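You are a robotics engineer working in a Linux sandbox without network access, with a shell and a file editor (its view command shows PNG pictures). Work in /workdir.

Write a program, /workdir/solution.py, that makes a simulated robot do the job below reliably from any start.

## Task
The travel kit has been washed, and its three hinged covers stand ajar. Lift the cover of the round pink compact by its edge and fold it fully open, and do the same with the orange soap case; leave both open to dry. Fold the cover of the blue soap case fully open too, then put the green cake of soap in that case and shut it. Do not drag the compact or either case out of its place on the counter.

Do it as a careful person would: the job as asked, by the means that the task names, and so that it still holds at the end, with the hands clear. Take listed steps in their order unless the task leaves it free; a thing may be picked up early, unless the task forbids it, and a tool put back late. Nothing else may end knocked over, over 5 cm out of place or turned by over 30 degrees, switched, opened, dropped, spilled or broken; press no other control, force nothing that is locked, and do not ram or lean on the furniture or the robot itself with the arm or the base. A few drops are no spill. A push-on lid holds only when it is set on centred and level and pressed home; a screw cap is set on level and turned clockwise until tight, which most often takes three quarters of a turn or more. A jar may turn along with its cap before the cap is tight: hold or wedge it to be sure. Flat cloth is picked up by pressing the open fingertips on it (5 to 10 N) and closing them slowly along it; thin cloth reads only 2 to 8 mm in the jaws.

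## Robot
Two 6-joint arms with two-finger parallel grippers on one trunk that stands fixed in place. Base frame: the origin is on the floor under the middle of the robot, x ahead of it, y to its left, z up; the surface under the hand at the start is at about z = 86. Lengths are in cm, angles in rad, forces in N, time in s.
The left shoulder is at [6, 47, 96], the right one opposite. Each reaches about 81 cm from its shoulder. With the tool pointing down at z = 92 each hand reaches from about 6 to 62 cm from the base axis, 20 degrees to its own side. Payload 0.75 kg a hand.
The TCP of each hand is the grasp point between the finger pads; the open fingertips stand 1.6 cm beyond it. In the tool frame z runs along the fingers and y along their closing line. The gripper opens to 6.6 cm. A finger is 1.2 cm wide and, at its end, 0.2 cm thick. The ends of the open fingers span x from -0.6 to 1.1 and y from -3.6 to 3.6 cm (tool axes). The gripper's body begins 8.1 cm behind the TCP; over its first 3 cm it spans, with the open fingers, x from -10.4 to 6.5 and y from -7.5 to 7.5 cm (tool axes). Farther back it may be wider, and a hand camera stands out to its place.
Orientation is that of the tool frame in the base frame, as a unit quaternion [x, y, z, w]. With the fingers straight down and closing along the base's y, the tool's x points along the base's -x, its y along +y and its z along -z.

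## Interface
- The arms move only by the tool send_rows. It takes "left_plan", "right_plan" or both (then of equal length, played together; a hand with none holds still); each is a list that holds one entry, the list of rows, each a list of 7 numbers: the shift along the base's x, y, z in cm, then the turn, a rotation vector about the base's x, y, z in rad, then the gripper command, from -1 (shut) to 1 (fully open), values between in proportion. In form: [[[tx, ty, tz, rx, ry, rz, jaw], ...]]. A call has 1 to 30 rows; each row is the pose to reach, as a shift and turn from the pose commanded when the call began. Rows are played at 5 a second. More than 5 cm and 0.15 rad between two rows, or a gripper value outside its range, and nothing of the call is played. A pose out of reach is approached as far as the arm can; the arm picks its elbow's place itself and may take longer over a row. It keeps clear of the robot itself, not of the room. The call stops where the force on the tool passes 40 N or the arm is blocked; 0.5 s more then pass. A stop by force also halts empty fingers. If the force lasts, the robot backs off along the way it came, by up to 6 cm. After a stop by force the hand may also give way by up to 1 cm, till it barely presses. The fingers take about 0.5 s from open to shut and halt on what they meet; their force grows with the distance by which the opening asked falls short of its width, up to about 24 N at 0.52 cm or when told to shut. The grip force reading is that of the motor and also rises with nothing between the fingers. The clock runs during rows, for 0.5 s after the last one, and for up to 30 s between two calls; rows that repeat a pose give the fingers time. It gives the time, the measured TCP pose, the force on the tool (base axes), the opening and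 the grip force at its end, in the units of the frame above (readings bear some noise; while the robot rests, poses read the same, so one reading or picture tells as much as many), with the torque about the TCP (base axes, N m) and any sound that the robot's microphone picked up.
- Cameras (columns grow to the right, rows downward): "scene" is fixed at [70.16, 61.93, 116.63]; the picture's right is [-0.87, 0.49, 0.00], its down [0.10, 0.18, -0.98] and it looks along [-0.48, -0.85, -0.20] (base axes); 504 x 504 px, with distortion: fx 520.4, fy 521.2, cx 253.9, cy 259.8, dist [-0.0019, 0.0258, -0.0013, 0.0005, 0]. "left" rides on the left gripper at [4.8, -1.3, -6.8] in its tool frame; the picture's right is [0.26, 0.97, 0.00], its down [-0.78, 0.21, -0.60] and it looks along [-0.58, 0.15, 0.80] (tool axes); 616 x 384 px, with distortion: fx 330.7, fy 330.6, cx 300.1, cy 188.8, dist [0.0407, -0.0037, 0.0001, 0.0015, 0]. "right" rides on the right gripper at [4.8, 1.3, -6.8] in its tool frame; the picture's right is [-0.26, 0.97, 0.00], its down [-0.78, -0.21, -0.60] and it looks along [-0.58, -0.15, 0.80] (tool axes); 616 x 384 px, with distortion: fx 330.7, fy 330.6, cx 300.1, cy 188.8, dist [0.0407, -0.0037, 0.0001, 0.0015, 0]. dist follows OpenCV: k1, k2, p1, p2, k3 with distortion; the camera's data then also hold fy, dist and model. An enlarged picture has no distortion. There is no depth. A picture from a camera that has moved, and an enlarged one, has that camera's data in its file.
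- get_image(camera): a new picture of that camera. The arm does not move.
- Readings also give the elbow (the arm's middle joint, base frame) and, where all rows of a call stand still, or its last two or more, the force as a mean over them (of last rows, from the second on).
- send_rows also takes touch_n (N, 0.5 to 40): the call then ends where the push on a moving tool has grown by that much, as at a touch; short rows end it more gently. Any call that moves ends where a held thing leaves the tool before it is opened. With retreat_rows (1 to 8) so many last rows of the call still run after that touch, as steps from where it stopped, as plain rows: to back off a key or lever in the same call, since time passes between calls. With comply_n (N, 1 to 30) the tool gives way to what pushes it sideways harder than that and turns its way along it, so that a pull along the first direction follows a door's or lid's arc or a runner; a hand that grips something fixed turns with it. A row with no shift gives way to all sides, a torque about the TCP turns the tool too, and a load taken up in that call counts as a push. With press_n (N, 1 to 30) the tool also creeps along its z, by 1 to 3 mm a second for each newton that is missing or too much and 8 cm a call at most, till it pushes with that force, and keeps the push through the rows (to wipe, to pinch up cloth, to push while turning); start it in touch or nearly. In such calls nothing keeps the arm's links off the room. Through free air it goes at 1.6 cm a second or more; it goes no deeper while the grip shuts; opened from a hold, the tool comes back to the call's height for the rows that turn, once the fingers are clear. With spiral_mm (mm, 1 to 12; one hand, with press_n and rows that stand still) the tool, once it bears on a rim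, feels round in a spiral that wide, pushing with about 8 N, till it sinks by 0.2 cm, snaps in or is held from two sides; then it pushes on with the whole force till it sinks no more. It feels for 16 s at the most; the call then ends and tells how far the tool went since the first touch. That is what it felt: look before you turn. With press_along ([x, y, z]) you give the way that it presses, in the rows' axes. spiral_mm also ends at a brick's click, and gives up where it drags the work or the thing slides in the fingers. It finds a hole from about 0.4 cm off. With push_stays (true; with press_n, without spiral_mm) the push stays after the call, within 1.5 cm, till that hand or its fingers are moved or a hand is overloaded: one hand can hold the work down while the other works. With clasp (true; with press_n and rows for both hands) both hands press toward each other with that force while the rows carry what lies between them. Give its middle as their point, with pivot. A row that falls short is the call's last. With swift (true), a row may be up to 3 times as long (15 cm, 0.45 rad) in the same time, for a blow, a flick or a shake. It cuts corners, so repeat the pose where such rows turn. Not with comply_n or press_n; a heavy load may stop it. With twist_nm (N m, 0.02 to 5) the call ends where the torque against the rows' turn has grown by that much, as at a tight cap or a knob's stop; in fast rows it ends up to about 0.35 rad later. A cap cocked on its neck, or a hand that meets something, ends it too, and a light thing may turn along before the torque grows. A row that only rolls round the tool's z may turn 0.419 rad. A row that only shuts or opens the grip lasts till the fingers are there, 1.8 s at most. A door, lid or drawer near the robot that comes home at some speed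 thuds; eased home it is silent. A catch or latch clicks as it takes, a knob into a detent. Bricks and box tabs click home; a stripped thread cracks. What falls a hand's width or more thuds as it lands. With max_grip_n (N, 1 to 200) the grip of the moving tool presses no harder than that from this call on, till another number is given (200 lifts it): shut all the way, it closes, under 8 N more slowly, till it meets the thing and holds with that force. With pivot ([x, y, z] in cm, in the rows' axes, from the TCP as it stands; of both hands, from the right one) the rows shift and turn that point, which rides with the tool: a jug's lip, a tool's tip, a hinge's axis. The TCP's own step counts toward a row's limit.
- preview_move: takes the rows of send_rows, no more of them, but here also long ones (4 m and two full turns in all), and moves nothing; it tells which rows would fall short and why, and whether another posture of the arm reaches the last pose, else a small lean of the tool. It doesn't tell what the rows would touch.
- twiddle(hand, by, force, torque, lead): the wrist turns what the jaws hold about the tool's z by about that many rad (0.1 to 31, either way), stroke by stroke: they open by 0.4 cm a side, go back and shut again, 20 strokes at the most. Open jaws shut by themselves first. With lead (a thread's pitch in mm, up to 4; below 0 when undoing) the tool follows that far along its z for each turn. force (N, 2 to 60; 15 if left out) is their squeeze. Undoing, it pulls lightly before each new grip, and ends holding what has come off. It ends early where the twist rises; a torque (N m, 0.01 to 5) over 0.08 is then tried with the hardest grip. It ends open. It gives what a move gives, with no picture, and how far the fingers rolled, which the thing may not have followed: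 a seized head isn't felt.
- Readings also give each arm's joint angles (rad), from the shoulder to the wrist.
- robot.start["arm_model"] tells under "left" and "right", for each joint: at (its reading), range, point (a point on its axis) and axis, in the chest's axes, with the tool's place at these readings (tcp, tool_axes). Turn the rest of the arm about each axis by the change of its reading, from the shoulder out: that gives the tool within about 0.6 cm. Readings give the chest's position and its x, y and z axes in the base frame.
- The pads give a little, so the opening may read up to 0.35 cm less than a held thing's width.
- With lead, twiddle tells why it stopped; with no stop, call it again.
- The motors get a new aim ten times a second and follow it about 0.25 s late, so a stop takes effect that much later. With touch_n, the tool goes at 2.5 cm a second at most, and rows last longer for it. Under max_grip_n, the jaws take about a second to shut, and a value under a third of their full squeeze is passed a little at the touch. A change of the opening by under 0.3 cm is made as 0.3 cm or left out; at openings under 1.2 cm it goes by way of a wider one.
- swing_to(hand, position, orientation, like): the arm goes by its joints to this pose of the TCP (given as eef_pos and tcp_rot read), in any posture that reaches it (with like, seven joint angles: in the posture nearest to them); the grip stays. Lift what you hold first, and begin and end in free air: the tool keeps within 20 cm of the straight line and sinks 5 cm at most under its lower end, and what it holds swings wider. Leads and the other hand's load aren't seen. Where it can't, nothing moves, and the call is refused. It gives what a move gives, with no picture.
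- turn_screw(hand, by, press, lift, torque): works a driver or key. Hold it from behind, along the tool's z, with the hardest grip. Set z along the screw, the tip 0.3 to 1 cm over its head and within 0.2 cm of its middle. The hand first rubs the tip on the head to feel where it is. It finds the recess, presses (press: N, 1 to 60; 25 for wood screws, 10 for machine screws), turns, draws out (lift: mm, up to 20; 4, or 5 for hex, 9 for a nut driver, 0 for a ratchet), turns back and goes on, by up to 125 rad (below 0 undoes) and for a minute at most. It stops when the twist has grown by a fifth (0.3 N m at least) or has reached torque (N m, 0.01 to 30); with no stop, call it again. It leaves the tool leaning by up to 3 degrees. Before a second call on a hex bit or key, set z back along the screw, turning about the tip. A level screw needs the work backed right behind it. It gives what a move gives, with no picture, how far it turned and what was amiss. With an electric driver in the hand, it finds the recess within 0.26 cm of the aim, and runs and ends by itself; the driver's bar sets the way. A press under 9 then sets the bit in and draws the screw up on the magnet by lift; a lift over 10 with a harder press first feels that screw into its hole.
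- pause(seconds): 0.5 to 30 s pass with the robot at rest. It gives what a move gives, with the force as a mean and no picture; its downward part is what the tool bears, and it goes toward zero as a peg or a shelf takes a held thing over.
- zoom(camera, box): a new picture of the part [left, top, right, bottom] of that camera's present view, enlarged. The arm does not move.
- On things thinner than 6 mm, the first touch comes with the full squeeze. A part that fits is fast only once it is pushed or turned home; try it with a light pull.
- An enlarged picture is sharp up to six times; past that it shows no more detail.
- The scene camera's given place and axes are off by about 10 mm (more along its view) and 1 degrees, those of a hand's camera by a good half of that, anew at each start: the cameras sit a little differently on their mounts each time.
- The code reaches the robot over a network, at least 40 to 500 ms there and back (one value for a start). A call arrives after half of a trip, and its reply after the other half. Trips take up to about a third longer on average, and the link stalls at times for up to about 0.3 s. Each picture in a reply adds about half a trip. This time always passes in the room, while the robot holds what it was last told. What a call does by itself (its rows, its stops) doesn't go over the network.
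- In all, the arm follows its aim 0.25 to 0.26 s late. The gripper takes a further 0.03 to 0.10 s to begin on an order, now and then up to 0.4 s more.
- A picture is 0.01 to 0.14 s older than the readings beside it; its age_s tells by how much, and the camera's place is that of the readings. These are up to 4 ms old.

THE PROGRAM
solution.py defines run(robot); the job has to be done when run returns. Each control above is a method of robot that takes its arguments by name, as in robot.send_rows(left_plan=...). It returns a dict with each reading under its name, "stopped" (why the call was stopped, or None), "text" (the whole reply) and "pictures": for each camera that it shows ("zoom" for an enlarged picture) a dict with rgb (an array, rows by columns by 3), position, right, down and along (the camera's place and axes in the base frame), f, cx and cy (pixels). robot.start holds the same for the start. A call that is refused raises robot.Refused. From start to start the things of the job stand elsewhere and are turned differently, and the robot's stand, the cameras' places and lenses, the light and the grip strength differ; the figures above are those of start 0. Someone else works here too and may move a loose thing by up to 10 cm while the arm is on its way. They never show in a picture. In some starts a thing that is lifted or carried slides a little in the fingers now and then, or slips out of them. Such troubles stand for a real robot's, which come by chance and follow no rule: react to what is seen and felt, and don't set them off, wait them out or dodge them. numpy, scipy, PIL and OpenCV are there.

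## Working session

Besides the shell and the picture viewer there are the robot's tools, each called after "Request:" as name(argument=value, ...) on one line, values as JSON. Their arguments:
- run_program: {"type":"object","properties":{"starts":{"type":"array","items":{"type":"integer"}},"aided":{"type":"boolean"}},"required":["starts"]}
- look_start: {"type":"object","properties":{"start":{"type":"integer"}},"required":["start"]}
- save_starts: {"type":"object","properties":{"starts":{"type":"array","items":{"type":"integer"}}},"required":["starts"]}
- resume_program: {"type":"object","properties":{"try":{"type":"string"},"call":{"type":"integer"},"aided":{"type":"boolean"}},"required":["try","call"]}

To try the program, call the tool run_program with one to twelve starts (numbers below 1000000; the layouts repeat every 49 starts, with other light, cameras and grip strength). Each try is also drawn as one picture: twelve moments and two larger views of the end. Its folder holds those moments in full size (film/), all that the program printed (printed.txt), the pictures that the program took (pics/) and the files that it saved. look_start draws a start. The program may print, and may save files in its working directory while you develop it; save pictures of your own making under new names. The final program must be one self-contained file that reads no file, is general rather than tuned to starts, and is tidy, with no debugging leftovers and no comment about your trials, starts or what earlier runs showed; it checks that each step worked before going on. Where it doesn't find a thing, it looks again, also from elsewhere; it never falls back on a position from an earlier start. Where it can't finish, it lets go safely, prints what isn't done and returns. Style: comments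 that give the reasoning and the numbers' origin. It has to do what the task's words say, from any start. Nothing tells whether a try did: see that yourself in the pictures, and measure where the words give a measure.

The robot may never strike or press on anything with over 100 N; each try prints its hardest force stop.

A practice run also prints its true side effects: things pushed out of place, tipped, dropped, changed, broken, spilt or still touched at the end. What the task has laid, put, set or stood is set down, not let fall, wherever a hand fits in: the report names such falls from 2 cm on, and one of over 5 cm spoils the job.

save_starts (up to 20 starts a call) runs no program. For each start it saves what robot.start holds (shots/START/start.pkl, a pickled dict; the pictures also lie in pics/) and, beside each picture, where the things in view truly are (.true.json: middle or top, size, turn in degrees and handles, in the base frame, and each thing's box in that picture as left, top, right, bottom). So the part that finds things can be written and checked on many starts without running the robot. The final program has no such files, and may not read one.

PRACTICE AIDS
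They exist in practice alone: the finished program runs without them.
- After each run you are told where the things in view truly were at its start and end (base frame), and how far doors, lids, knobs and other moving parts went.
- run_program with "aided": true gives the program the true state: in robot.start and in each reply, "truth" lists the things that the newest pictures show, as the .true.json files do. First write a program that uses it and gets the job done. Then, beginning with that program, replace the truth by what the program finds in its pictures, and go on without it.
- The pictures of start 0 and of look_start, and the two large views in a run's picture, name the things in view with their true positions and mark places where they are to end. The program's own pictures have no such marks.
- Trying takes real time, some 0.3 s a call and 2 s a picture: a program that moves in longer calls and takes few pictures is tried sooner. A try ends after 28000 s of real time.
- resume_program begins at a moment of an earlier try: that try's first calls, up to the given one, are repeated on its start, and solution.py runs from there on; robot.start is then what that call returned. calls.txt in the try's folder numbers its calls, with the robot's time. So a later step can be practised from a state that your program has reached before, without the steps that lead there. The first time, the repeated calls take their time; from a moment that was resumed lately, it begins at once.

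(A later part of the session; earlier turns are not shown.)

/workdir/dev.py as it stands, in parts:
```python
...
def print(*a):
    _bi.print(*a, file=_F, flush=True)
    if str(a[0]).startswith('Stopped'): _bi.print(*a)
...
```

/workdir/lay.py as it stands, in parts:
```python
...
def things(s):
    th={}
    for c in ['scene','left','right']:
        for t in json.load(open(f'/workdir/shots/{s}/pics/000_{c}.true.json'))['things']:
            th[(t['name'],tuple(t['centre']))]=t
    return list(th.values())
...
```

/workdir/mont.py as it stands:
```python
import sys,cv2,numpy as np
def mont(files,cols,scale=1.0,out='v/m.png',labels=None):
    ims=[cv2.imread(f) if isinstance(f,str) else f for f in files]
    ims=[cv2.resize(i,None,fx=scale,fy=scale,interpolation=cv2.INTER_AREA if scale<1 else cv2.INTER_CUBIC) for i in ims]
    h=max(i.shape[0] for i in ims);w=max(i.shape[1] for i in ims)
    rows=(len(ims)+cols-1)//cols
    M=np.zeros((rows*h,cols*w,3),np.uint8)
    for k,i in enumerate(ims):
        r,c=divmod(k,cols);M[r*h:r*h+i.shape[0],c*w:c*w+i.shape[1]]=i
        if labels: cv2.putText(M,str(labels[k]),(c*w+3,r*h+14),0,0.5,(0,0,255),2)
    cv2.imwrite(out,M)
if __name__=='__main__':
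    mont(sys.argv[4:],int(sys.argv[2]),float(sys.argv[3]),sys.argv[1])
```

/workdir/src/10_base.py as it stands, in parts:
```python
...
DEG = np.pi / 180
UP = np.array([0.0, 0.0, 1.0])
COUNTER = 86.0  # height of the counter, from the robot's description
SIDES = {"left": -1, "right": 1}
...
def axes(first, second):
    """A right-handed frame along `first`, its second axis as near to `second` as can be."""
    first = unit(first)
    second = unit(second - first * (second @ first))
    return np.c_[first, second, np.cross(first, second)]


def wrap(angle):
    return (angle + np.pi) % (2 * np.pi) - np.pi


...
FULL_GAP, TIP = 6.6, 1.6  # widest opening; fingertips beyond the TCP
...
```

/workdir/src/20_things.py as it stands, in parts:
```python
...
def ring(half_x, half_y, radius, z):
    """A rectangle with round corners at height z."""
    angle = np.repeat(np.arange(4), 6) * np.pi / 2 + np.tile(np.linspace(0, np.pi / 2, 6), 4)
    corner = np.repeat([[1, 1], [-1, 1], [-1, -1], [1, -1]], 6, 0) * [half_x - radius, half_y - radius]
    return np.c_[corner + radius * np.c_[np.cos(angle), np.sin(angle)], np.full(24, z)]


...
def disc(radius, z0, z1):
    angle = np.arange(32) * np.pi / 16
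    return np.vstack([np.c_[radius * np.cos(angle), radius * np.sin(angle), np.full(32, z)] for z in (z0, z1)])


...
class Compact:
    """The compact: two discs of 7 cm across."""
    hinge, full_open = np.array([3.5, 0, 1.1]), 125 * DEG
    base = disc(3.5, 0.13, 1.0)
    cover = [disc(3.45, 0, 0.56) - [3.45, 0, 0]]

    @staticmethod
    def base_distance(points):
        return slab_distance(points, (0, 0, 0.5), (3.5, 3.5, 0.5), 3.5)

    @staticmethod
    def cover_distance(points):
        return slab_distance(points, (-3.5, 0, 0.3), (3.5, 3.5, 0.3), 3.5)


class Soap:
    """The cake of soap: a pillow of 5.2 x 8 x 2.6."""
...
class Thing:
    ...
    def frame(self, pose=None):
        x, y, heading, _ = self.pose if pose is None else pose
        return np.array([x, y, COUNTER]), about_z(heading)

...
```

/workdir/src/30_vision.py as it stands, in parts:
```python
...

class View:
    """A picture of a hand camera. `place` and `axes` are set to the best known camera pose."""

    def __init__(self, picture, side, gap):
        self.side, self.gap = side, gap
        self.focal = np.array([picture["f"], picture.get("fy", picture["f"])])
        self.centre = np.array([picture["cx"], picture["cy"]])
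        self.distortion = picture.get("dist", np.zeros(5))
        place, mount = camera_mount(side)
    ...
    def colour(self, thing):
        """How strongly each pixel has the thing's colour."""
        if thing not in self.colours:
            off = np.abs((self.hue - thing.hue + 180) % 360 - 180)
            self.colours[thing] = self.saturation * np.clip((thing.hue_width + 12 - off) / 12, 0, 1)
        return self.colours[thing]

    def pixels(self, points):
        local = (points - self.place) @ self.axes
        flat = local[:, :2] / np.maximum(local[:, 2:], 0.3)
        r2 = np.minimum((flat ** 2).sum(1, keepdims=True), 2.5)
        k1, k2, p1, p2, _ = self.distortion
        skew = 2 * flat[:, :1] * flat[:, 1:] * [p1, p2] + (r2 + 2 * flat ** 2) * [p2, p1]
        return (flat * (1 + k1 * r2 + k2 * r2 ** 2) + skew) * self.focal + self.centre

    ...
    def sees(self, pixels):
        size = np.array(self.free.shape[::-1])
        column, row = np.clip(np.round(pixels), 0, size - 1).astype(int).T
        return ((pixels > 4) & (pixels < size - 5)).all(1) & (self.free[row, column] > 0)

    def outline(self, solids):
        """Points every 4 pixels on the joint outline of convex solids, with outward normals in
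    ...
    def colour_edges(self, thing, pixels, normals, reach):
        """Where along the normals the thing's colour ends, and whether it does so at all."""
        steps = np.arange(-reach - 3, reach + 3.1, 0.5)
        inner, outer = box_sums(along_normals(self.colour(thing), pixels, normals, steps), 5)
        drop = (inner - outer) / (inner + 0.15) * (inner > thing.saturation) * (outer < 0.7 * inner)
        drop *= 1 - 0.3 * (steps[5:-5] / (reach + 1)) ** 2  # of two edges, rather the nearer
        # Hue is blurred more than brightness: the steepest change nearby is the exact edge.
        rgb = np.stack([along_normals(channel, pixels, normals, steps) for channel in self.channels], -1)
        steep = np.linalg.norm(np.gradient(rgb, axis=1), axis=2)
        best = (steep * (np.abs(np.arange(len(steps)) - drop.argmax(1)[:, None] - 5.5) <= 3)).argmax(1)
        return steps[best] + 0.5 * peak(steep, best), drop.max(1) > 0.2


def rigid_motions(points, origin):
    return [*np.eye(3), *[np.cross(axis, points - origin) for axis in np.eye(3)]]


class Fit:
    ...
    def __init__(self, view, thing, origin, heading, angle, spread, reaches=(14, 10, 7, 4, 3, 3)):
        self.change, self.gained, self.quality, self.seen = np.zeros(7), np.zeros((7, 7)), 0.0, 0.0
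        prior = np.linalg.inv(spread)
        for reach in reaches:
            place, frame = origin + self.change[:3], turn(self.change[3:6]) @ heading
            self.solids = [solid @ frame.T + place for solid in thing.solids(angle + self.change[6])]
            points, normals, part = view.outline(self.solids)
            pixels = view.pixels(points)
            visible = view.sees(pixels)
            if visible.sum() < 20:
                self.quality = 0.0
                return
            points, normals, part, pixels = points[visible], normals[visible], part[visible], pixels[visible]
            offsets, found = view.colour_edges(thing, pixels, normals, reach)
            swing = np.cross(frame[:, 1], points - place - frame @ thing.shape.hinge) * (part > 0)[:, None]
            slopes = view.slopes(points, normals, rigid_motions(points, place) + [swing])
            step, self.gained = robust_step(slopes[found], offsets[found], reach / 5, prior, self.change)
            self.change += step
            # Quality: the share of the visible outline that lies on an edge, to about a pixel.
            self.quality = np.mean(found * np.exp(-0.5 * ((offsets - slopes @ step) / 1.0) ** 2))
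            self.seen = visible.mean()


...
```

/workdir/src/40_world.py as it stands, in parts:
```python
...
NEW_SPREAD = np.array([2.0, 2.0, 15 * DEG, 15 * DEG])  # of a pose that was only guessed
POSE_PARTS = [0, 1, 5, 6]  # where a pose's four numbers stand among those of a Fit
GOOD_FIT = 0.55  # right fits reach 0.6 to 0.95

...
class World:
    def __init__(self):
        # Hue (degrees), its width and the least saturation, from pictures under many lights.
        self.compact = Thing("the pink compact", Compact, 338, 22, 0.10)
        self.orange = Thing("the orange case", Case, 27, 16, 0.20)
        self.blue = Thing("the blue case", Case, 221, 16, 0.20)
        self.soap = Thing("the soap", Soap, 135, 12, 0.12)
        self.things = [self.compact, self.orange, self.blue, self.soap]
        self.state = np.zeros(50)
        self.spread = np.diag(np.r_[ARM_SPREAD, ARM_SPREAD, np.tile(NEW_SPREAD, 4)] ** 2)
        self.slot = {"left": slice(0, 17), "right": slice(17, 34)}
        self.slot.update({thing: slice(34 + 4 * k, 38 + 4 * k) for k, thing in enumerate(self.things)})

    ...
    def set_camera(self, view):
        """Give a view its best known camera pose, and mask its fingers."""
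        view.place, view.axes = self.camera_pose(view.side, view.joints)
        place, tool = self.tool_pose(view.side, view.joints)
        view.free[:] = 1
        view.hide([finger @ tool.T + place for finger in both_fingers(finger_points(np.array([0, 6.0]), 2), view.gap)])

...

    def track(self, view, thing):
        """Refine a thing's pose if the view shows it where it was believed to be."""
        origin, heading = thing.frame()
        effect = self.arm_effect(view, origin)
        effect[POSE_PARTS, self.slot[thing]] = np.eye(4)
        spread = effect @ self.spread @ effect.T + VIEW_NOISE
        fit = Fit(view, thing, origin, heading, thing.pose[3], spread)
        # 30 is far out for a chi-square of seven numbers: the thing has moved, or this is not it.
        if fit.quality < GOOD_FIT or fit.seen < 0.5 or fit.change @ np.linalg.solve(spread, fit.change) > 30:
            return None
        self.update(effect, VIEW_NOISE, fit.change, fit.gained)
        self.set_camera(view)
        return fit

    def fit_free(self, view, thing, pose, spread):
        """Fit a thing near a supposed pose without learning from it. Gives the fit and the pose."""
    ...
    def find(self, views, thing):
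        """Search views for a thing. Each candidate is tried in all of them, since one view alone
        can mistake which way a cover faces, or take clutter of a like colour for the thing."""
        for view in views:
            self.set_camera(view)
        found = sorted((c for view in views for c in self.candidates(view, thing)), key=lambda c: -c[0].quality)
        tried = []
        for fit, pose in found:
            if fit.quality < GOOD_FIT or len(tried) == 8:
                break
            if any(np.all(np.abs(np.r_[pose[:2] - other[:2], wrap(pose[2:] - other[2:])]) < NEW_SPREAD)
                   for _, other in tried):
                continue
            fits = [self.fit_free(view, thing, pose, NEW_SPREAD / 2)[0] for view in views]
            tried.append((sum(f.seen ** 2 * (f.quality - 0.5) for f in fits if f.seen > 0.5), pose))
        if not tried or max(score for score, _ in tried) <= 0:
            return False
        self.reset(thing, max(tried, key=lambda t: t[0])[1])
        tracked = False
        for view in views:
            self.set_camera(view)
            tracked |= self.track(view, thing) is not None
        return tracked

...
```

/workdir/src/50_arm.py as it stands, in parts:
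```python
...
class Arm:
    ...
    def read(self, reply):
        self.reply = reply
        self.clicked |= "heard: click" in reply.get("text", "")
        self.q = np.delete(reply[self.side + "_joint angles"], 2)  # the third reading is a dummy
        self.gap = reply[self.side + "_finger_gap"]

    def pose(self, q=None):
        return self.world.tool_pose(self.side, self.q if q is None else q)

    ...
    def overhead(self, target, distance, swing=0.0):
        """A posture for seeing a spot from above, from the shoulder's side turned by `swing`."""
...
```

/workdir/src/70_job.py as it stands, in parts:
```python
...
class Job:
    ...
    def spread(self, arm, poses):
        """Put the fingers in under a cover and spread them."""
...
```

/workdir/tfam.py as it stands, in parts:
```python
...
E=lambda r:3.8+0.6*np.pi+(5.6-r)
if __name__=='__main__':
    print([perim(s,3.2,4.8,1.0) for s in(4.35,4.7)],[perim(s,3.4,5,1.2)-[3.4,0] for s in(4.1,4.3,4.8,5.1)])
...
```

View /workdir/v/m.png

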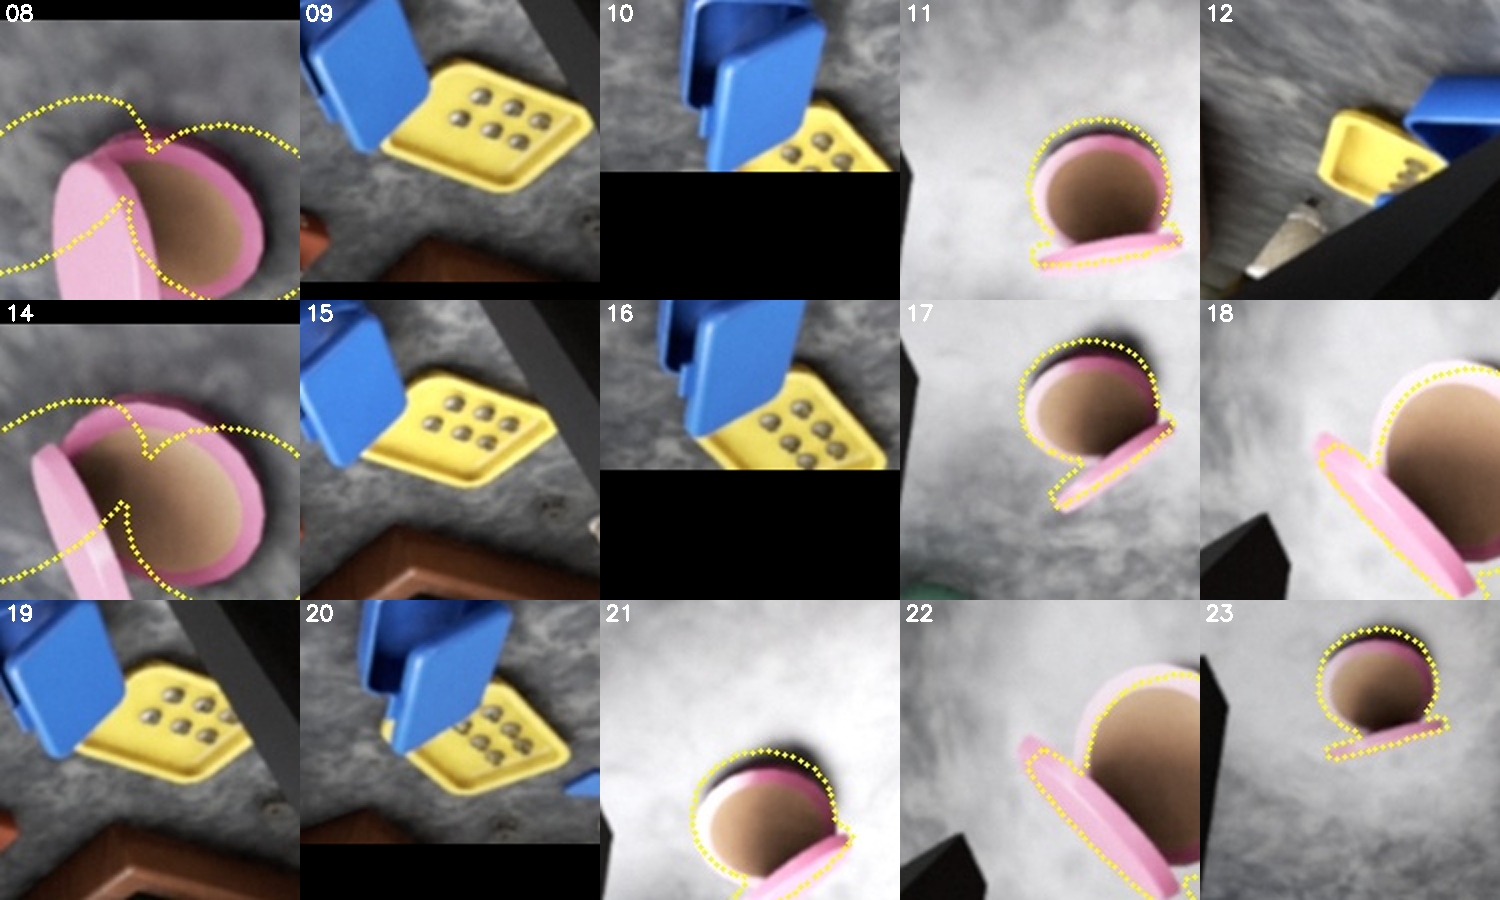

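```bash
cd /workdir && cat > tv.py <<'E'
"""views of a run with the state at that time and the true poses"""
import pickle,sys,time,glob
exec(''.join(open(f).read() for f in sorted(glob.glob('src/*.py'))))
np.set_printoptions(precision=2,suppress=True,linewidth=200)
def load(run):
    _,V=pickle.load(open('runs/%s/log.pkl'%run,'rb'));out=[]
    for k,v in enumerate(V):
        if v is None: continue
        f=glob.glob('runs/%s/pics/%03d_%s.png'%(run,v['n'],v['side']))
        if not f: continue
        pic=dict(v['pic'],rgb=cv2.imread(f[0])[...,::-1].copy());w=View(pic,v['side'],v['gap']);w.rgb=pic['rgb'];w.k=k;w.d=v;out.append(w)
    return out
def true_pose(v,name,near=None):
    nl={'soap case':'soap case lid','powder compact':'compact lid','cake of soap':None}[name]
    bs=[t for t in v.d['truth'] if t['name']==name]
    if not bs: return None
    b=min(bs,key=lambda t:np.hypot(*(np.array(t['centre'][:2])-(near if near is not None else 0))))
    ls=[t for t in v.d['truth'] if t['name']==nl]
    a=min(ls,key=lambda t:np.linalg.norm(np.array(t['pivot'])-b['centre']))['now'] if ls else 0
    return np.array([*b['centre'][:2],(b['yaw']+90)*DEG,a*DEG])
E
python3 - <<'E'
exec(open('tv.py').read())
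V=load('022_start3');out=[]
for v in V:
    if v.k in (11,17,18,21,22,23,25,9):
        W=World();W.state=v.d['state'];W.set_camera(v);p=true_pose(v,'powder compact')
        c=v.pixels(np.array([[p[0]-.5,p[1]+.3,87]]))[0].astype(int)
        def crop(im): return cv2.resize(cv2.copyMakeBorder(im,100,100,100,100,0)[c[1]+20:c[1]+180,c[0]+20:c[0]+180],(190,190))
        col=v.colour(W.compact);a=np.zeros(col.shape+(3,),np.uint8);a[col>0.03]=(255,0,0);a[col>0.05]=(0,255,0);a[col>0.1]=(0,0,255);a[col>0.2]=(255,255,255)
        hue=cv2.applyColorMap(np.clip(((v.hue-338+180)%360-180)*2+128,0,255).astype(np.uint8),cv2.COLORMAP_JET)
        out.append(np.vstack([crop(v.rgb[...,::-1]),crop(a),crop(hue)]))
cv2.imwrite('v/m.png',np.hstack(out))
E
```

```text
(no output)
```

View /workdir/v/m.png

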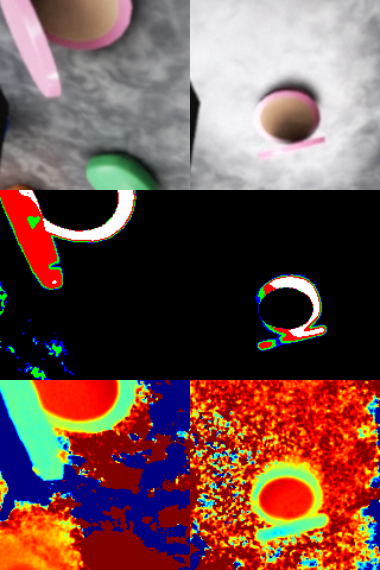

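```bash
cd /workdir && ls runs/022_start3/pics/*.png | wc -l; ls runs/022_start3/pics/*.png | tr '\n' ' ' | sed 's#runs/022_start3/pics/##g'; ls runs/022_start1/pics/*.png | wc -l; python3 -c "
import pickle;_,V=pickle.load(open('runs/022_start3/log.pkl','rb'));print([v['n'] for v in V]);_,V=pickle.load(open('runs/022_start1/log.pkl','rb'));print(len(V))"
```

```text
35
000_left.png 000_right.png 000_scene.png 008_left.png 010_left.png 012_left.png 017_right.png 020_right.png 022_right.png 026_right.png 029_right.png 057_right.png 061_right.png 063_right.png 066_right.png 070_right.png 074_right.png 100_right.png 104_right.png 106_right.png 109_right.png 111_right.png 114_right.png 116_right.png 118_right.png 121_right.png 123_right.png 125_right.png 128_right.png 130_right.png 134_right.png 160_right.png 163_right.png 165_right.png 167_right.png 39
[6, 8, 10, 14, 16, 18, 21, 24, 46, 49, 51, 53, 56, 59, 81, 84, 86, 88, 90, 92, 94, 96, 98, 100, 102, 104, 106, 109, 133, 135, 137, 139]
36
```

```bash
cd /workdir && python3 - <<'E'
s=open('tv.py').read()
s=s.replace("""        f=glob.glob('runs/%s/pics/%03d_%s.png'%(run,v['n'],v['side']))
        if not f: continue
""","""        f=[f for f in sorted(glob.glob('runs/%s/pics/*.png'%run)) if '/000_' not in f][k:k+1]
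        if not f: continue
""")
open('tv.py','w').write(s)
E
cat > t1.py <<'E'
exec(open('tv.py').read())
V=load('022_start3');out=[]
for v in V:
    if v.k in (11,17,18,21,22,23,25,9):
        W=World();W.state=v.d['state'];W.set_camera(v);p=true_pose(v,'powder compact')
        c=v.pixels(np.array([[p[0]-.5,p[1]+.3,87]]))[0].astype(int)
        def crop(im): return cv2.resize(cv2.copyMakeBorder(im,100,100,100,100,0)[c[1]+20:c[1]+180,c[0]+20:c[0]+180],(190,190))
        col=v.colour(W.compact);a=np.zeros(col.shape+(3,),np.uint8);a[col>0.03]=(255,0,0);a[col>0.05]=(0,255,0);a[col>0.1]=(0,0,255);a[col>0.2]=(255,255,255)
        out.append(np.vstack([crop(v.rgb[...,::-1]),crop(a)]))
cv2.imwrite('v/m.png',np.hstack(out))
E
python3 t1.py
```

```text
(no output)
```

View /workdir/v/m.png

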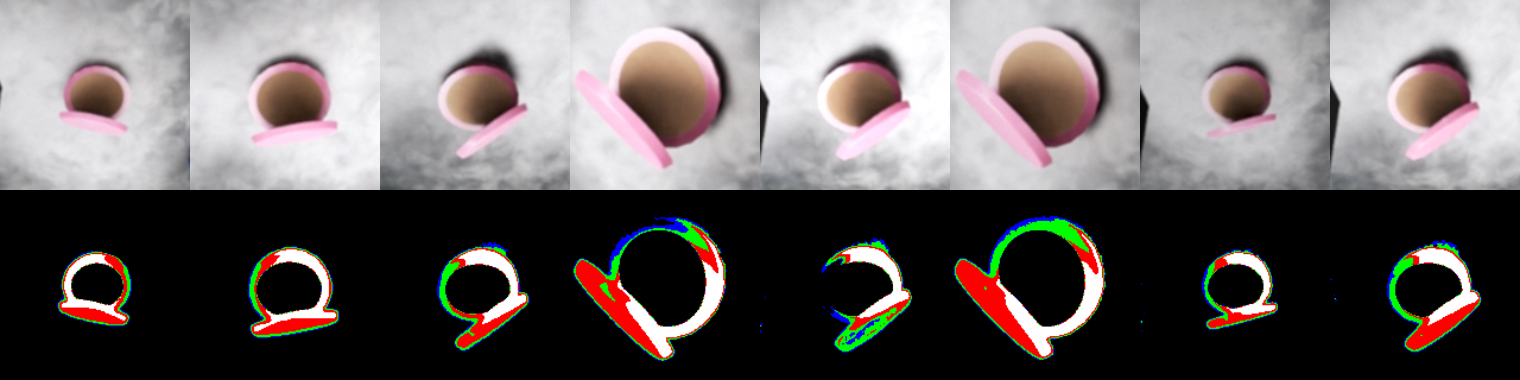

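```bash
cd /workdir && cat > t2.py <<'E'
exec(open('tv.py').read())
import re as _re
src=open('src/30_vision.py').read()
def bench(tag,setup,names=('compact',)):
    res={n:[] for n in names}
    for run,V in ALL.items():
        for v in V:
            if v.k<6 and run!='x': 
                st=V[6].d['state']
            else: st=v.d['state']
            W=World();W.state=st.copy();W.spread[:34,:34]*=0.02;setup(W);W.set_camera(v);v.colours={}
            for n in names:
                th=getattr(W,n);i=W.things.index(th);last=V[6].d['poses'][i] if v.k<6 else v.d['poses'][i]
                p=true_pose(v,{'compact':'powder compact','soap':'cake of soap'}.get(n,'soap case'),last[:2])
                if p is None: continue
                p0=true_pose(V[6],{'compact':'powder compact','soap':'cake of soap'}.get(n,'soap case'),V[6].d['poses'][i][:2])
                p[:2]+=V[6].d['poses'][i][:2]-p0[:2]
                f,q=W.fit_free(v,th,p,NEW_SPREAD/2)
                if f.seen>0.6 and np.linalg.norm(th.frame(p)[0]-v.place)<48: res[n].append((f.quality,abs(wrap(q[2]-p[2]))/DEG,abs(q[3]-p[3])/DEG))
    for n in names:
        r=np.array(res[n]);print(tag,n,len(r),'q pct',np.percentile(r[:,0],[5,10,25,50,75]),'head',np.percentile(r[:,1],[50,90]),'ang',np.percentile(r[:,2],[50,90]),flush=True)
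ALL={r:load(r) for r in ('022_start1','022_start2','022_start3')}
if __name__=='__main__':
  bench('now',lambda W:0,('compact','orange','blue','soap'))
  for s in (0.07,0.05,0.035):
    bench(s,lambda W:setattr(W.compact,'saturation',s))
  old=View.colour_edges
  exec(src.replace('(inner + 0.15)','(inner + thing.saturation)').split('def rigid_motions')[0].replace('class View','class V2'));View.colour_edges=V2.colour_edges
  bench('rel',lambda W:0,('compact','orange','blue','soap'))
  for s in (0.07,0.05,0.035):
    bench('rel %s'%s,lambda W:setattr(W.compact,'saturation',s))
  for h,w in ((135,12),(145,22),(150,30)):
    bench('soap %d'%h,lambda W:(setattr(W.soap,'hue',h),setattr(W.soap,'hue_width',w)),('soap',))
E
python3 t2.py
```

```text
now compact 52 q pct [0.47 0.49 0.58 0.71 0.76] head [0.41 1.39] ang [0.81 1.73]
now orange 19 q pct [0.78 0.79 0.85 0.9  0.94] head [0.23 0.56] ang [0.28 0.88]
now blue 49 q pct [0.45 0.55 0.72 0.84 0.87] head [0.46 1.37] ang [0.48 1.2 ]
now soap 42 q pct [0.27 0.33 0.42 0.64 0.82] head [0.8  4.33] ang [0. 0.]
0.07 compact 52 q pct [0.49 0.53 0.6  0.75 0.8 ] head [0.39 1.37] ang [0.77 1.68]
0.05 compact 52 q pct [0.5  0.54 0.61 0.75 0.8 ] head [0.46 1.63] ang [0.74 1.52]
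0.035 compact 52 q pct [0.5  0.54 0.61 0.75 0.8 ] head [0.46 1.63] ang [0.74 1.52]
rel compact 52 q pct [0.46 0.51 0.59 0.73 0.77] head [0.44 1.38] ang [0.86 2.33]
rel orange 19 q pct [0.77 0.78 0.84 0.9  0.93] head [0.24 0.54] ang [0.25 0.77]
rel blue 49 q pct [0.45 0.55 0.73 0.82 0.87] head [0.53 1.33] ang [0.55 1.21]
rel soap 42 q pct [0.29 0.34 0.44 0.64 0.82] head [0.81 4.93] ang [0. 0.]
rel 0.07 compact 52 q pct [0.51 0.54 0.62 0.75 0.8 ] head [0.49 1.84] ang [0.81 2.13]
rel 0.05 compact 52 q pct [0.55 0.6  0.67 0.76 0.81] head [0.44 1.48] ang [0.88 2.3 ]
rel 0.035 compact 52 q pct [0.59 0.6  0.7  0.76 0.81] head [0.49 1.53] ang [0.79 2.16]
soap 135 soap 42 q pct [0.29 0.34 0.44 0.64 0.82] head [0.81 4.93] ang [0. 0.]
soap 145 soap 42 q pct [0.29 0.37 0.43 0.62 0.82] head [1.19 4.45] ang [0. 0.]
soap 150 soap 42 q pct [0.29 0.37 0.4  0.64 0.83] head [1.16 3.7 ] ang [0. 0.]
```

```bash
cd /workdir && sed -i 's/(inner + 0.15) \* (inner > thing.saturation)/(inner + thing.saturation) * (inner > thing.saturation)/' src/30_vision.py && sed -i 's/Compact, 338, 22, 0.10)/Compact, 338, 22, 0.05)/' src/40_world.py && cat > t3.py <<'E'
exec(open('tv.py').read())
n=sys.argv[1];lo,hi=float(sys.argv[2]),float(sys.argv[3]);out=[]
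for run in sys.argv[4:]:
    V=load(run)
    for v in V:
        W=World();W.state=(V[6] if v.k<6 else v).d['state'].copy();W.spread[:34,:34]*=0.02;W.set_camera(v)
        th=getattr(W,n);i=W.things.index(th);last=V[6].d['poses'][i] if v.k<6 else v.d['poses'][i];nm={'compact':'powder compact','soap':'cake of soap'}.get(n,'soap case')
        p=true_pose(v,nm,last[:2])
        if p is None: continue
        p0=true_pose(V[6],nm,V[6].d['poses'][i][:2]);p[:2]+=V[6].d['poses'][i][:2]-p0[:2]
        if n=='soap' and np.hypot(*(p[:2]-V[6].d['poses'][i][:2]))>1: continue
        f,q=W.fit_free(v,th,p,NEW_SPREAD/2)
        if f.seen>0.6 and np.linalg.norm(th.frame(p)[0]-v.place)<48 and lo<=f.quality<hi:
            P,N,_=v.outline(f.solids);U=v.pixels(P);o,fo=v.colour_edges(th,U,N,3)
            c=(U.min(0)+U.max(0))/2;s=270/np.ptp(U,axis=0).max()
            im=cv2.warpAffine(v.rgb[...,::-1],np.c_[np.eye(2)*s,150-c*s],(300,300),flags=cv2.INTER_CUBIC)
            for u,oo,ff,se in zip(U,o,fo,v.sees(U)):
                if se: cv2.circle(im,tuple(((u-c)*s+150).round().astype(int)),2,(0,0,0) if not ff else (0,255,0) if abs(oo)<0.8 else (0,0,255) if oo>0 else (255,80,0),-1)
            cv2.putText(im,'%s/%d q%.2f'%(run[9:],v.k,f.quality),(3,15),0,0.5,(0,255,255),1);out.append(im)
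print(len(out));out=out[::max(1,len(out)//10)][:10];out+=[out[0]*0]*(10-len(out))
cv2.imwrite('v/m.png',np.vstack([np.hstack(out[i:i+5]) for i in (0,5)]))
E
python3 t3.py compact 0 0.76 022_start1 022_start2 022_start3; cp v/m.png v/a.png; python3 t3.py soap 0 0.8 022_start1 022_start2 022_start3; python3 mont.py v/m.png 1 1 v/a.png v/m.png
```

```text
25
20
```

View /workdir/v/m.png

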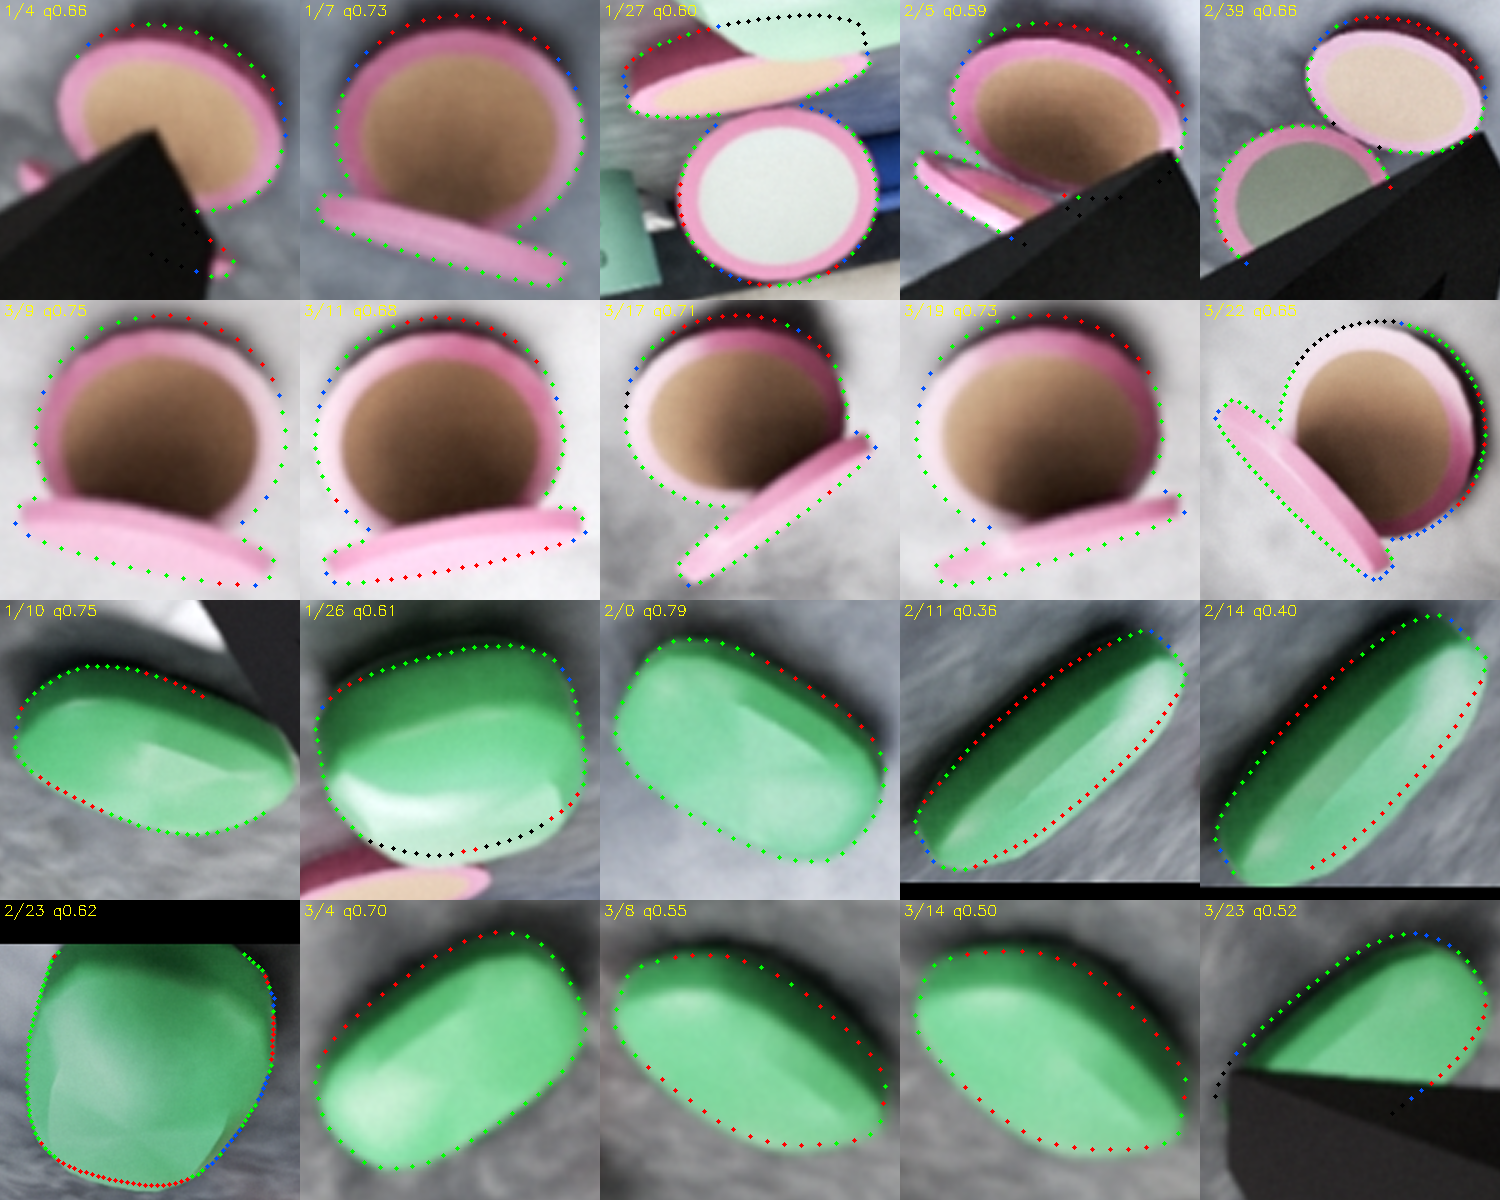

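```bash
cd /workdir && cat > t4.py <<'E'
exec(open('tv.py').read())
def collect(n):
  S=[]
  for run in ('022_start1','022_start2','022_start3'):
    V=load(run)
    for v in V:
        W=World();W.state=(V[6] if v.k<6 else v).d['state'].copy();W.spread[:34,:34]*=0.02;W.set_camera(v)
        th=getattr(W,n);i=W.things.index(th);nm={'compact':'powder compact','soap':'cake of soap'}[n]
        p=true_pose(v,nm)
        if p is None: continue
        p0=true_pose(V[6],nm);p[:2]+=V[6].d['poses'][i][:2]-p0[:2]
        if n=='soap' and np.hypot(*(p[:2]-V[6].d['poses'][i][:2]))>1: continue
        f,q=W.fit_free(v,th,p,NEW_SPREAD/2)
        if f.seen>0.7 and np.linalg.norm(th.frame(p)[0]-v.place)<40: S.append((W,v,th,q))
  return S
def score(S): 
    q=np.array([W.fit_free(v,th,p,NEW_SPREAD/2)[0].quality for W,v,th,p in S]);return q.mean(),np.percentile(q,[5,25,50])
def sup(n,m,hx,hy,z0,z1):
    angle = np.arange(24) * np.pi / 12
    circle = np.c_[np.cos(angle), np.sin(angle)]
    o=np.sign(circle)*np.abs(circle)**(2/n)*[hx,hy]
    t=np.radians([-75,-50,-25,0,25,50,75]);s=np.cos(t)**(2/m);z=np.sign(t)*np.abs(np.sin(t))**(2/m)
    return np.vstack([np.c_[o*a,np.full(24,(z0+z1)/2+b*(z1-z0)/2)] for a,b in zip(s,z)])
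S=collect('soap');print(len(S),score(S))
x=np.array([2.8,3,2.63,4,0,2.62]);d=np.array([.3,.4,.04,.05,.08,.06])
def ev(x): Soap.base=sup(*x);return score(S)[0]
b=ev(x)
for it in range(4):
    for k in range(6):
        for sg in (1,-1):
            while True:
                y=x.copy();y[k]+=sg*d[k];e=ev(y)
                if e>b+1e-3: b,x=e,y
                else: break
    ev(x);print(x,score(S),flush=True);d*=0.7
S=collect('compact');print(len(S),score(S))
for r,z0,z1,rc,t in [(3.5,0.0,1.0,3.45,.56),(3.5,0.06,1.0,3.45,.56),(3.45,0.0,1.0,3.45,.56),(3.47,-0.05,1.0,3.45,.56),(3.45,0.0,1.0,3.42,.56),(3.45,0.0,1.0,3.45,.6),(3.45,0.0,1.05,3.45,.56)]:
    Compact.base=disc(r,z0,z1);Compact.cover=[disc(rc,0,t)-[3.45,0,0]];print(r,z0,z1,rc,t,score(S),flush=True)
E
python3 t4.py
```

```text
21 (np.float64(0.653640649439764), array([0.35, 0.48, 0.62]))
[ 2.8   4.2   2.63  4.05 -0.08  2.62] (np.float64(0.757325098774127), array([0.54, 0.69, 0.77]))
[ 2.8   4.2   2.63  4.05 -0.08  2.62] (np.float64(0.757325098774127), array([0.54, 0.69, 0.77]))
[ 2.8   4.2   2.63  4.05 -0.08  2.62] (np.float64(0.757325098774127), array([0.54, 0.69, 0.77]))
[ 2.8   4.2   2.63  4.05 -0.08  2.62] (np.float64(0.757325098774127), array([0.54, 0.69, 0.77]))
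36 (np.float64(0.7313397213906722), array([0.53, 0.7 , 0.77]))
3.5 0.0 1.0 3.45 0.56 (np.float64(0.7378372062947464), array([0.54, 0.7 , 0.78]))
3.5 0.06 1.0 3.45 0.56 (np.float64(0.7368186642025836), array([0.54, 0.7 , 0.78]))
3.45 0.0 1.0 3.45 0.56 (np.float64(0.7310084152152405), array([0.54, 0.69, 0.76]))
3.47 -0.05 1.0 3.45 0.56 (np.float64(0.7352955775543247), array([0.54, 0.7 , 0.77]))
3.45 0.0 1.0 3.42 0.56 (np.float64(0.7371871428820557), array([0.54, 0.72, 0.77]))
3.45 0.0 1.0 3.45 0.6 (np.float64(0.733137959256728), array([0.53, 0.71, 0.77]))
3.45 0.0 1.05 3.45 0.56 (np.float64(0.7326880023361416), array([0.53, 0.7 , 0.77]))
```

```bash
cd /workdir && python3 mont.py v/m.png 2 1 runs/022_start2/ov09_orange.jpg runs/022_start2/ov10_entry.jpg runs/022_start2/ov13_entry.jpg runs/022_start1/ov20_entry.jpg; grep "view 9 \|view 11 \|view 12 \|view 14 " runs/022_start2/dev.log | cut -c1-160
```

```text
 #51 view 9 orange case q 0.85 seen 1.00 est [ 39.17  33.01 -89.58  30.3 ] chg [-0.12 -0.06 -0.06] true [39.7, 33.0, 87.6, -90.0, 0, 29.8]
 #72 view 11 orange case q 0.79 seen 1.00 est [ 39.21  32.89 -90.12  60.18] chg [ 0.07 -0.14  0.04] true [39.8, 32.9, 87.6, -90.0, 0, 59.5]
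 #74 view 12 orange case q 0.84 seen 1.00 est [ 39.23  32.91 -89.95  60.24] chg [0.08 0.03 0.04] true [39.8, 32.9, 87.6, -90.0, 0, 59.5]
 #98 view 14 orange case q 0.80 seen 0.93 est [ 39.27  32.91 -90.03 129.01] chg [ 0.04  0.   -0.  ] true [39.9, 32.8, 87.6, -90.0, 0, 130.0]
```

View /workdir/v/m.png

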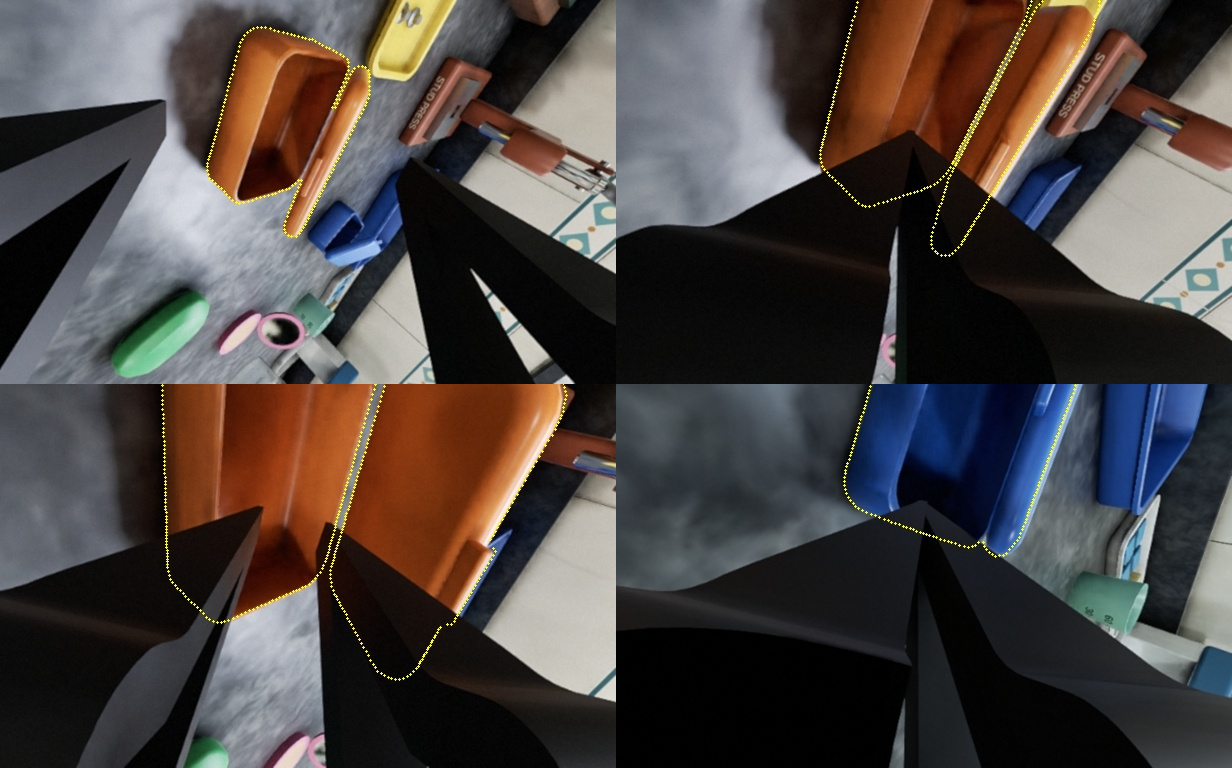

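```bash
cd /workdir && python3 - <<'E'
def sub(f,a,b):
    s=open('src/'+f).read();assert s.count(a)==1,(f,a,s.count(a));open('src/'+f,'w').write(s.replace(a,b))
sub('20_things.py','''    angle = np.arange(24) * np.pi / 12
    circle = np.c_[np.cos(angle), np.sin(angle)]
    outline = np.sign(circle) * np.abs(circle) ** (2 / 2.8) * [2.63, 4.0]
    levels = ((0.63, 0.15), (1, 0.85), (1, 1.9), (0.68, 2.45), (0.2, 2.62))
    return np.vstack([np.c_[outline * scale, np.full(24, z)] for scale, z in levels])
''','''    def squarish(degrees, power):
        circle = np.c_[np.cos(degrees * DEG), np.sin(degrees * DEG)]
        return np.sign(circle) * np.abs(circle) ** (2 / power)

    outline = squarish(np.arange(0, 360, 15), 2.8) * [2.63, 4.03]
    return np.vstack([np.c_[outline * scale, np.full(24, 1.3 + 1.33 * height)]
                      for scale, height in squarish(np.arange(-75, 76, 25), 4.2)])
''')
sub('20_things.py','''    base = disc(3.5, 0.13, 1.0)
    cover = [disc(3.45, 0, 0.56) - [3.45, 0, 0]]''','''    base = disc(3.48, 0.05, 1.0)
    cover = [disc(3.43, 0, 0.56) - [3.45, 0, 0]]''')
sub('30_vision.py','''            # Quality: the share of the visible outline that lies on an edge, to about a pixel.
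            self.quality = np.mean(found * np.exp(-0.5 * ((offsets - slopes @ step) / 1.0) ** 2))
            self.seen = visible.mean()
''','''            # Quality: the share of the visible outline that lies on an edge, to a pixel or 0.6 mm.
            per_cm = view.focal[0] / np.linalg.norm(place - view.place)
            self.quality = np.mean(found * np.exp(-0.5 * ((offsets - slopes @ step) / max(1, 0.06 * per_cm)) ** 2))
            self.seen, self.length = visible.mean(), 4 * visible.sum() / per_cm
''')
sub('30_vision.py','''        self.change, self.gained, self.quality, self.seen = np.zeros(7), np.zeros((7, 7)), 0.0, 0.0
''','''        self.change, self.gained = np.zeros(7), np.zeros((7, 7))
        self.quality = self.seen = self.length = 0.0
''')
sub('40_world.py','GOOD_FIT = 0.55  # right fits reach 0.6 to 0.95','GOOD_FIT = 0.52  # right fits reach 0.6 to 0.95')
sub('40_world.py','def track(self, view, thing):','def track(self, view, thing, least_seen=0.5):')
sub('40_world.py','fit.seen < 0.5 or fit.change','fit.seen < least_seen or fit.change')
sub('40_world.py','sum(f.seen ** 2 * (f.quality - 0.5) for f in fits if f.seen > 0.5)','sum(f.length * f.seen * (f.quality - 0.45) for f in fits if f.seen > 0.5)')
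E
cat > t5.py <<'E'
exec(open('tv.py').read())
# single-view find
for run in sys.argv[1:]:
    V=load(run);line=run
    for v in V[6:]:
      for n in ('compact','orange','blue','soap'):
        W=World();W.state=v.d['state'].copy();W.spread[:34,:34]*=0.05;W.set_camera(v)
        th=getattr(W,n);i=W.things.index(th);nm={'compact':'powder compact','soap':'cake of soap'}.get(n,'soap case')
        p=true_pose(v,nm,v.d['poses'][i][:2])
        if p is None: continue
        c=v.pixels(th.frame(p)[0][None]+2*UP)[0]
        if not (200<c[0]<420 and 40<c[1]<250 and v.gap>6.5): continue
        t=time.time();ok=W.find([v],th)
        e=np.r_[th.pose[:2]-p[:2],wrap((th.pose[2]-p[2])*(2 if n=='soap' else 1))/DEG,(th.pose[3]-p[3])/DEG] if ok else None
        line+=' '+n[0]+('-%d'%v.k if e is None else '' if np.all(abs(e)<[1.5,1.5,10,8]) else '!%d%s'%(v.k,e.round()))
    print(line,flush=True)
E
python3 t5.py 022_start1 022_start2 022_start3
cat > tcov.py <<'E'
exec(open('tv.py').read())
class R: start=pickle.load(open('shots/0/start.pkl','rb'))
J=Job(R);W=J.world
def cover(spots):
    views=[]
    for arm in J.arms:
        for x,y,d in spots:
            q=arm.overhead(np.array([x,-SIDES[arm.side]*y,COUNTER]),d)
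            if q is None: print('no',arm.side,x,y,d);continue
            v=View(R.start['pictures'][arm.side],arm.side,FULL_GAP);v.joints=q;W.set_camera(v);views.append(v)
            if arm.side=='left': print(x,y,d,'cam',v.place,'el %.0f'%(np.arcsin(-v.axes[2,2])/DEG))
    for x in range(66,12,-4):
        row=''
        for y in range(44,-45,-4):
            P=ring(5,5,4,2)+[x,y,COUNTER];row+='%d '%sum(v.sees(v.pixels(P)).mean()>0.85 and np.linalg.norm(P[0]-v.place)<60 for v in views)
        print(x,row)
cover(eval(sys.argv[1]))
E
python3 tcov.py "[(43,18,44),(43,1,44),(43,-16,44)]"; python3 tcov.py "[(28,24,36),(30,5,40),(45,18,44),(45,-4,44)]"
```

```text
022_start1 c c s c c c c!12[  -0.   -0. -137. -136.] o b-13 o-15 b-15 o-16 b-16 o-18 b-18 b b-21 b b b c s-26 c s-27 b s-29 b-30 s b-31 s-31 b s-32 b-33 s-33 b-35 s-35
022_start2 c c o b!9[ -1.  -0.  -3. -22.] o-11 b-11 o b-12 o-14 b b-15 b-17 b-18 b b o-22 s s c!29[   7.   -0. -160.  -97.] c!30[   7.   -0. -162.  -98.] c!34[  7.  -3. 129. -47.] o-34 b s c!35[  8.  -2. 173. -96.] b s c c b s-38 o b s!39[ 29. -27.  44.   0.]
022_start3 c s!6[ -0.  -2. -12.   0.] c s!8[ -0.  -2. -12.   0.] c c c c s!12[ 0. -2. -7.  0.] c s!14[ 0. -2. -8.  0.] c b c c c c b c c c c b c c c c!28[  6.   5. 174. -45.] c!29[   6.    5.   97. -100.] c!30[   5.    6. -138.  -97.] c!31[  6.   4. 105. -87.]
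43 18 44 cam [ 21.53  27.22 123.28] el 53
43 1 44 cam [ 21.06  18.72 119.77] el 46
43 -16 44 cam [ 21.64   8.55 115.61] el 38
66 0 0 0 0 0 0 0 0 0 0 0 0 0 0 0 0 0 0 0 0 0 0 0 
62 0 0 0 0 0 0 1 1 1 0 0 2 1 0 1 1 2 0 0 0 0 0 0 
58 0 0 0 0 0 1 2 1 1 2 2 2 2 2 1 1 2 1 0 0 0 0 0 
54 0 0 0 0 1 2 2 2 2 3 4 4 5 2 2 3 2 2 1 0 0 0 0 
50 1 0 0 0 1 3 2 3 3 3 5 4 5 4 3 3 3 3 1 1 0 0 1 
46 1 1 0 1 2 3 4 4 3 5 5 6 5 5 3 4 4 3 1 1 1 1 1 
42 1 1 2 2 2 3 4 4 4 4 5 4 5 4 4 4 4 3 2 2 2 1 1 
38 0 1 2 2 2 2 2 3 3 3 3 4 3 3 3 3 2 2 2 2 2 1 0 
34 0 0 0 0 1 1 2 2 2 2 2 2 2 2 2 2 2 1 1 0 0 0 0 
30 0 0 0 0 0 0 1 1 2 2 1 2 1 2 1 1 1 0 0 0 0 0 0 
26 0 0 0 0 0 0 0 0 1 0 0 2 0 0 1 0 0 0 0 0 0 0 0 
22 0 0 0 0 0 0 0 0 0 0 0 0 0 0 0 0 0 0 0 0 0 0 0 
18 0 0 0 0 0 0 0 0 0 0 0 0 0 0 0 0 0 0 0 0 0 0 0 
14 0 0 0 0 0 0 0 0 0 0 0 0 0 0 0 0 0 0 0 0 0 0 0 
28 24 36 cam [ 14.74  30.77 118.78] el 61
30 5 40 cam [ 17.53  15.86 122.42] el 61
45 18 44 cam [ 23.3   26.68 123.28] el 53
45 -4 44 cam [ 23.51  14.26 119.77] el 46
66 0 0 0 0 0 0 1 0 0 0 0 0 0 0 0 0 1 0 0 0 0 0 0 
62 0 0 0 0 0 0 1 1 1 2 1 0 1 2 2 1 1 0 0 0 0 0 0 
58 0 0 0 0 0 0 3 3 2 2 2 2 2 2 2 3 3 0 0 0 0 0 0 
54 0 0 0 0 0 0 4 3 3 4 4 2 4 4 3 3 4 0 0 0 0 0 0 
50 1 0 0 0 0 2 4 4 4 4 5 6 5 4 4 5 4 2 0 0 0 0 1 
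46 1 1 0 0 1 3 4 5 5 5 5 6 5 5 5 5 5 3 1 0 0 1 1 
42 1 1 1 1 2 3 4 4 5 6 6 6 6 6 5 5 4 4 2 1 1 1 1 
38 0 0 1 1 2 4 3 3 4 5 6 6 6 5 3 3 3 4 2 1 1 0 0 
34 1 0 0 0 0 4 4 4 3 3 5 6 5 3 3 4 4 4 1 0 0 0 1 
30 1 1 1 1 2 2 3 4 4 3 3 4 3 3 4 4 3 2 2 1 1 1 1 
26 0 0 1 1 1 1 1 2 2 2 2 2 2 2 2 2 1 1 1 1 1 0 0 
22 0 0 0 1 1 1 0 0 1 1 1 0 1 1 1 0 0 1 1 1 0 0 0 
18 0 0 0 0 0 1 0 0 0 1 0 0 0 1 0 0 0 1 0 0 0 0 0 
14 0 0 0 0 0 0 0 0 0 0 0 0 0 0 0 0 0 0 0 0 0 0 0 
```

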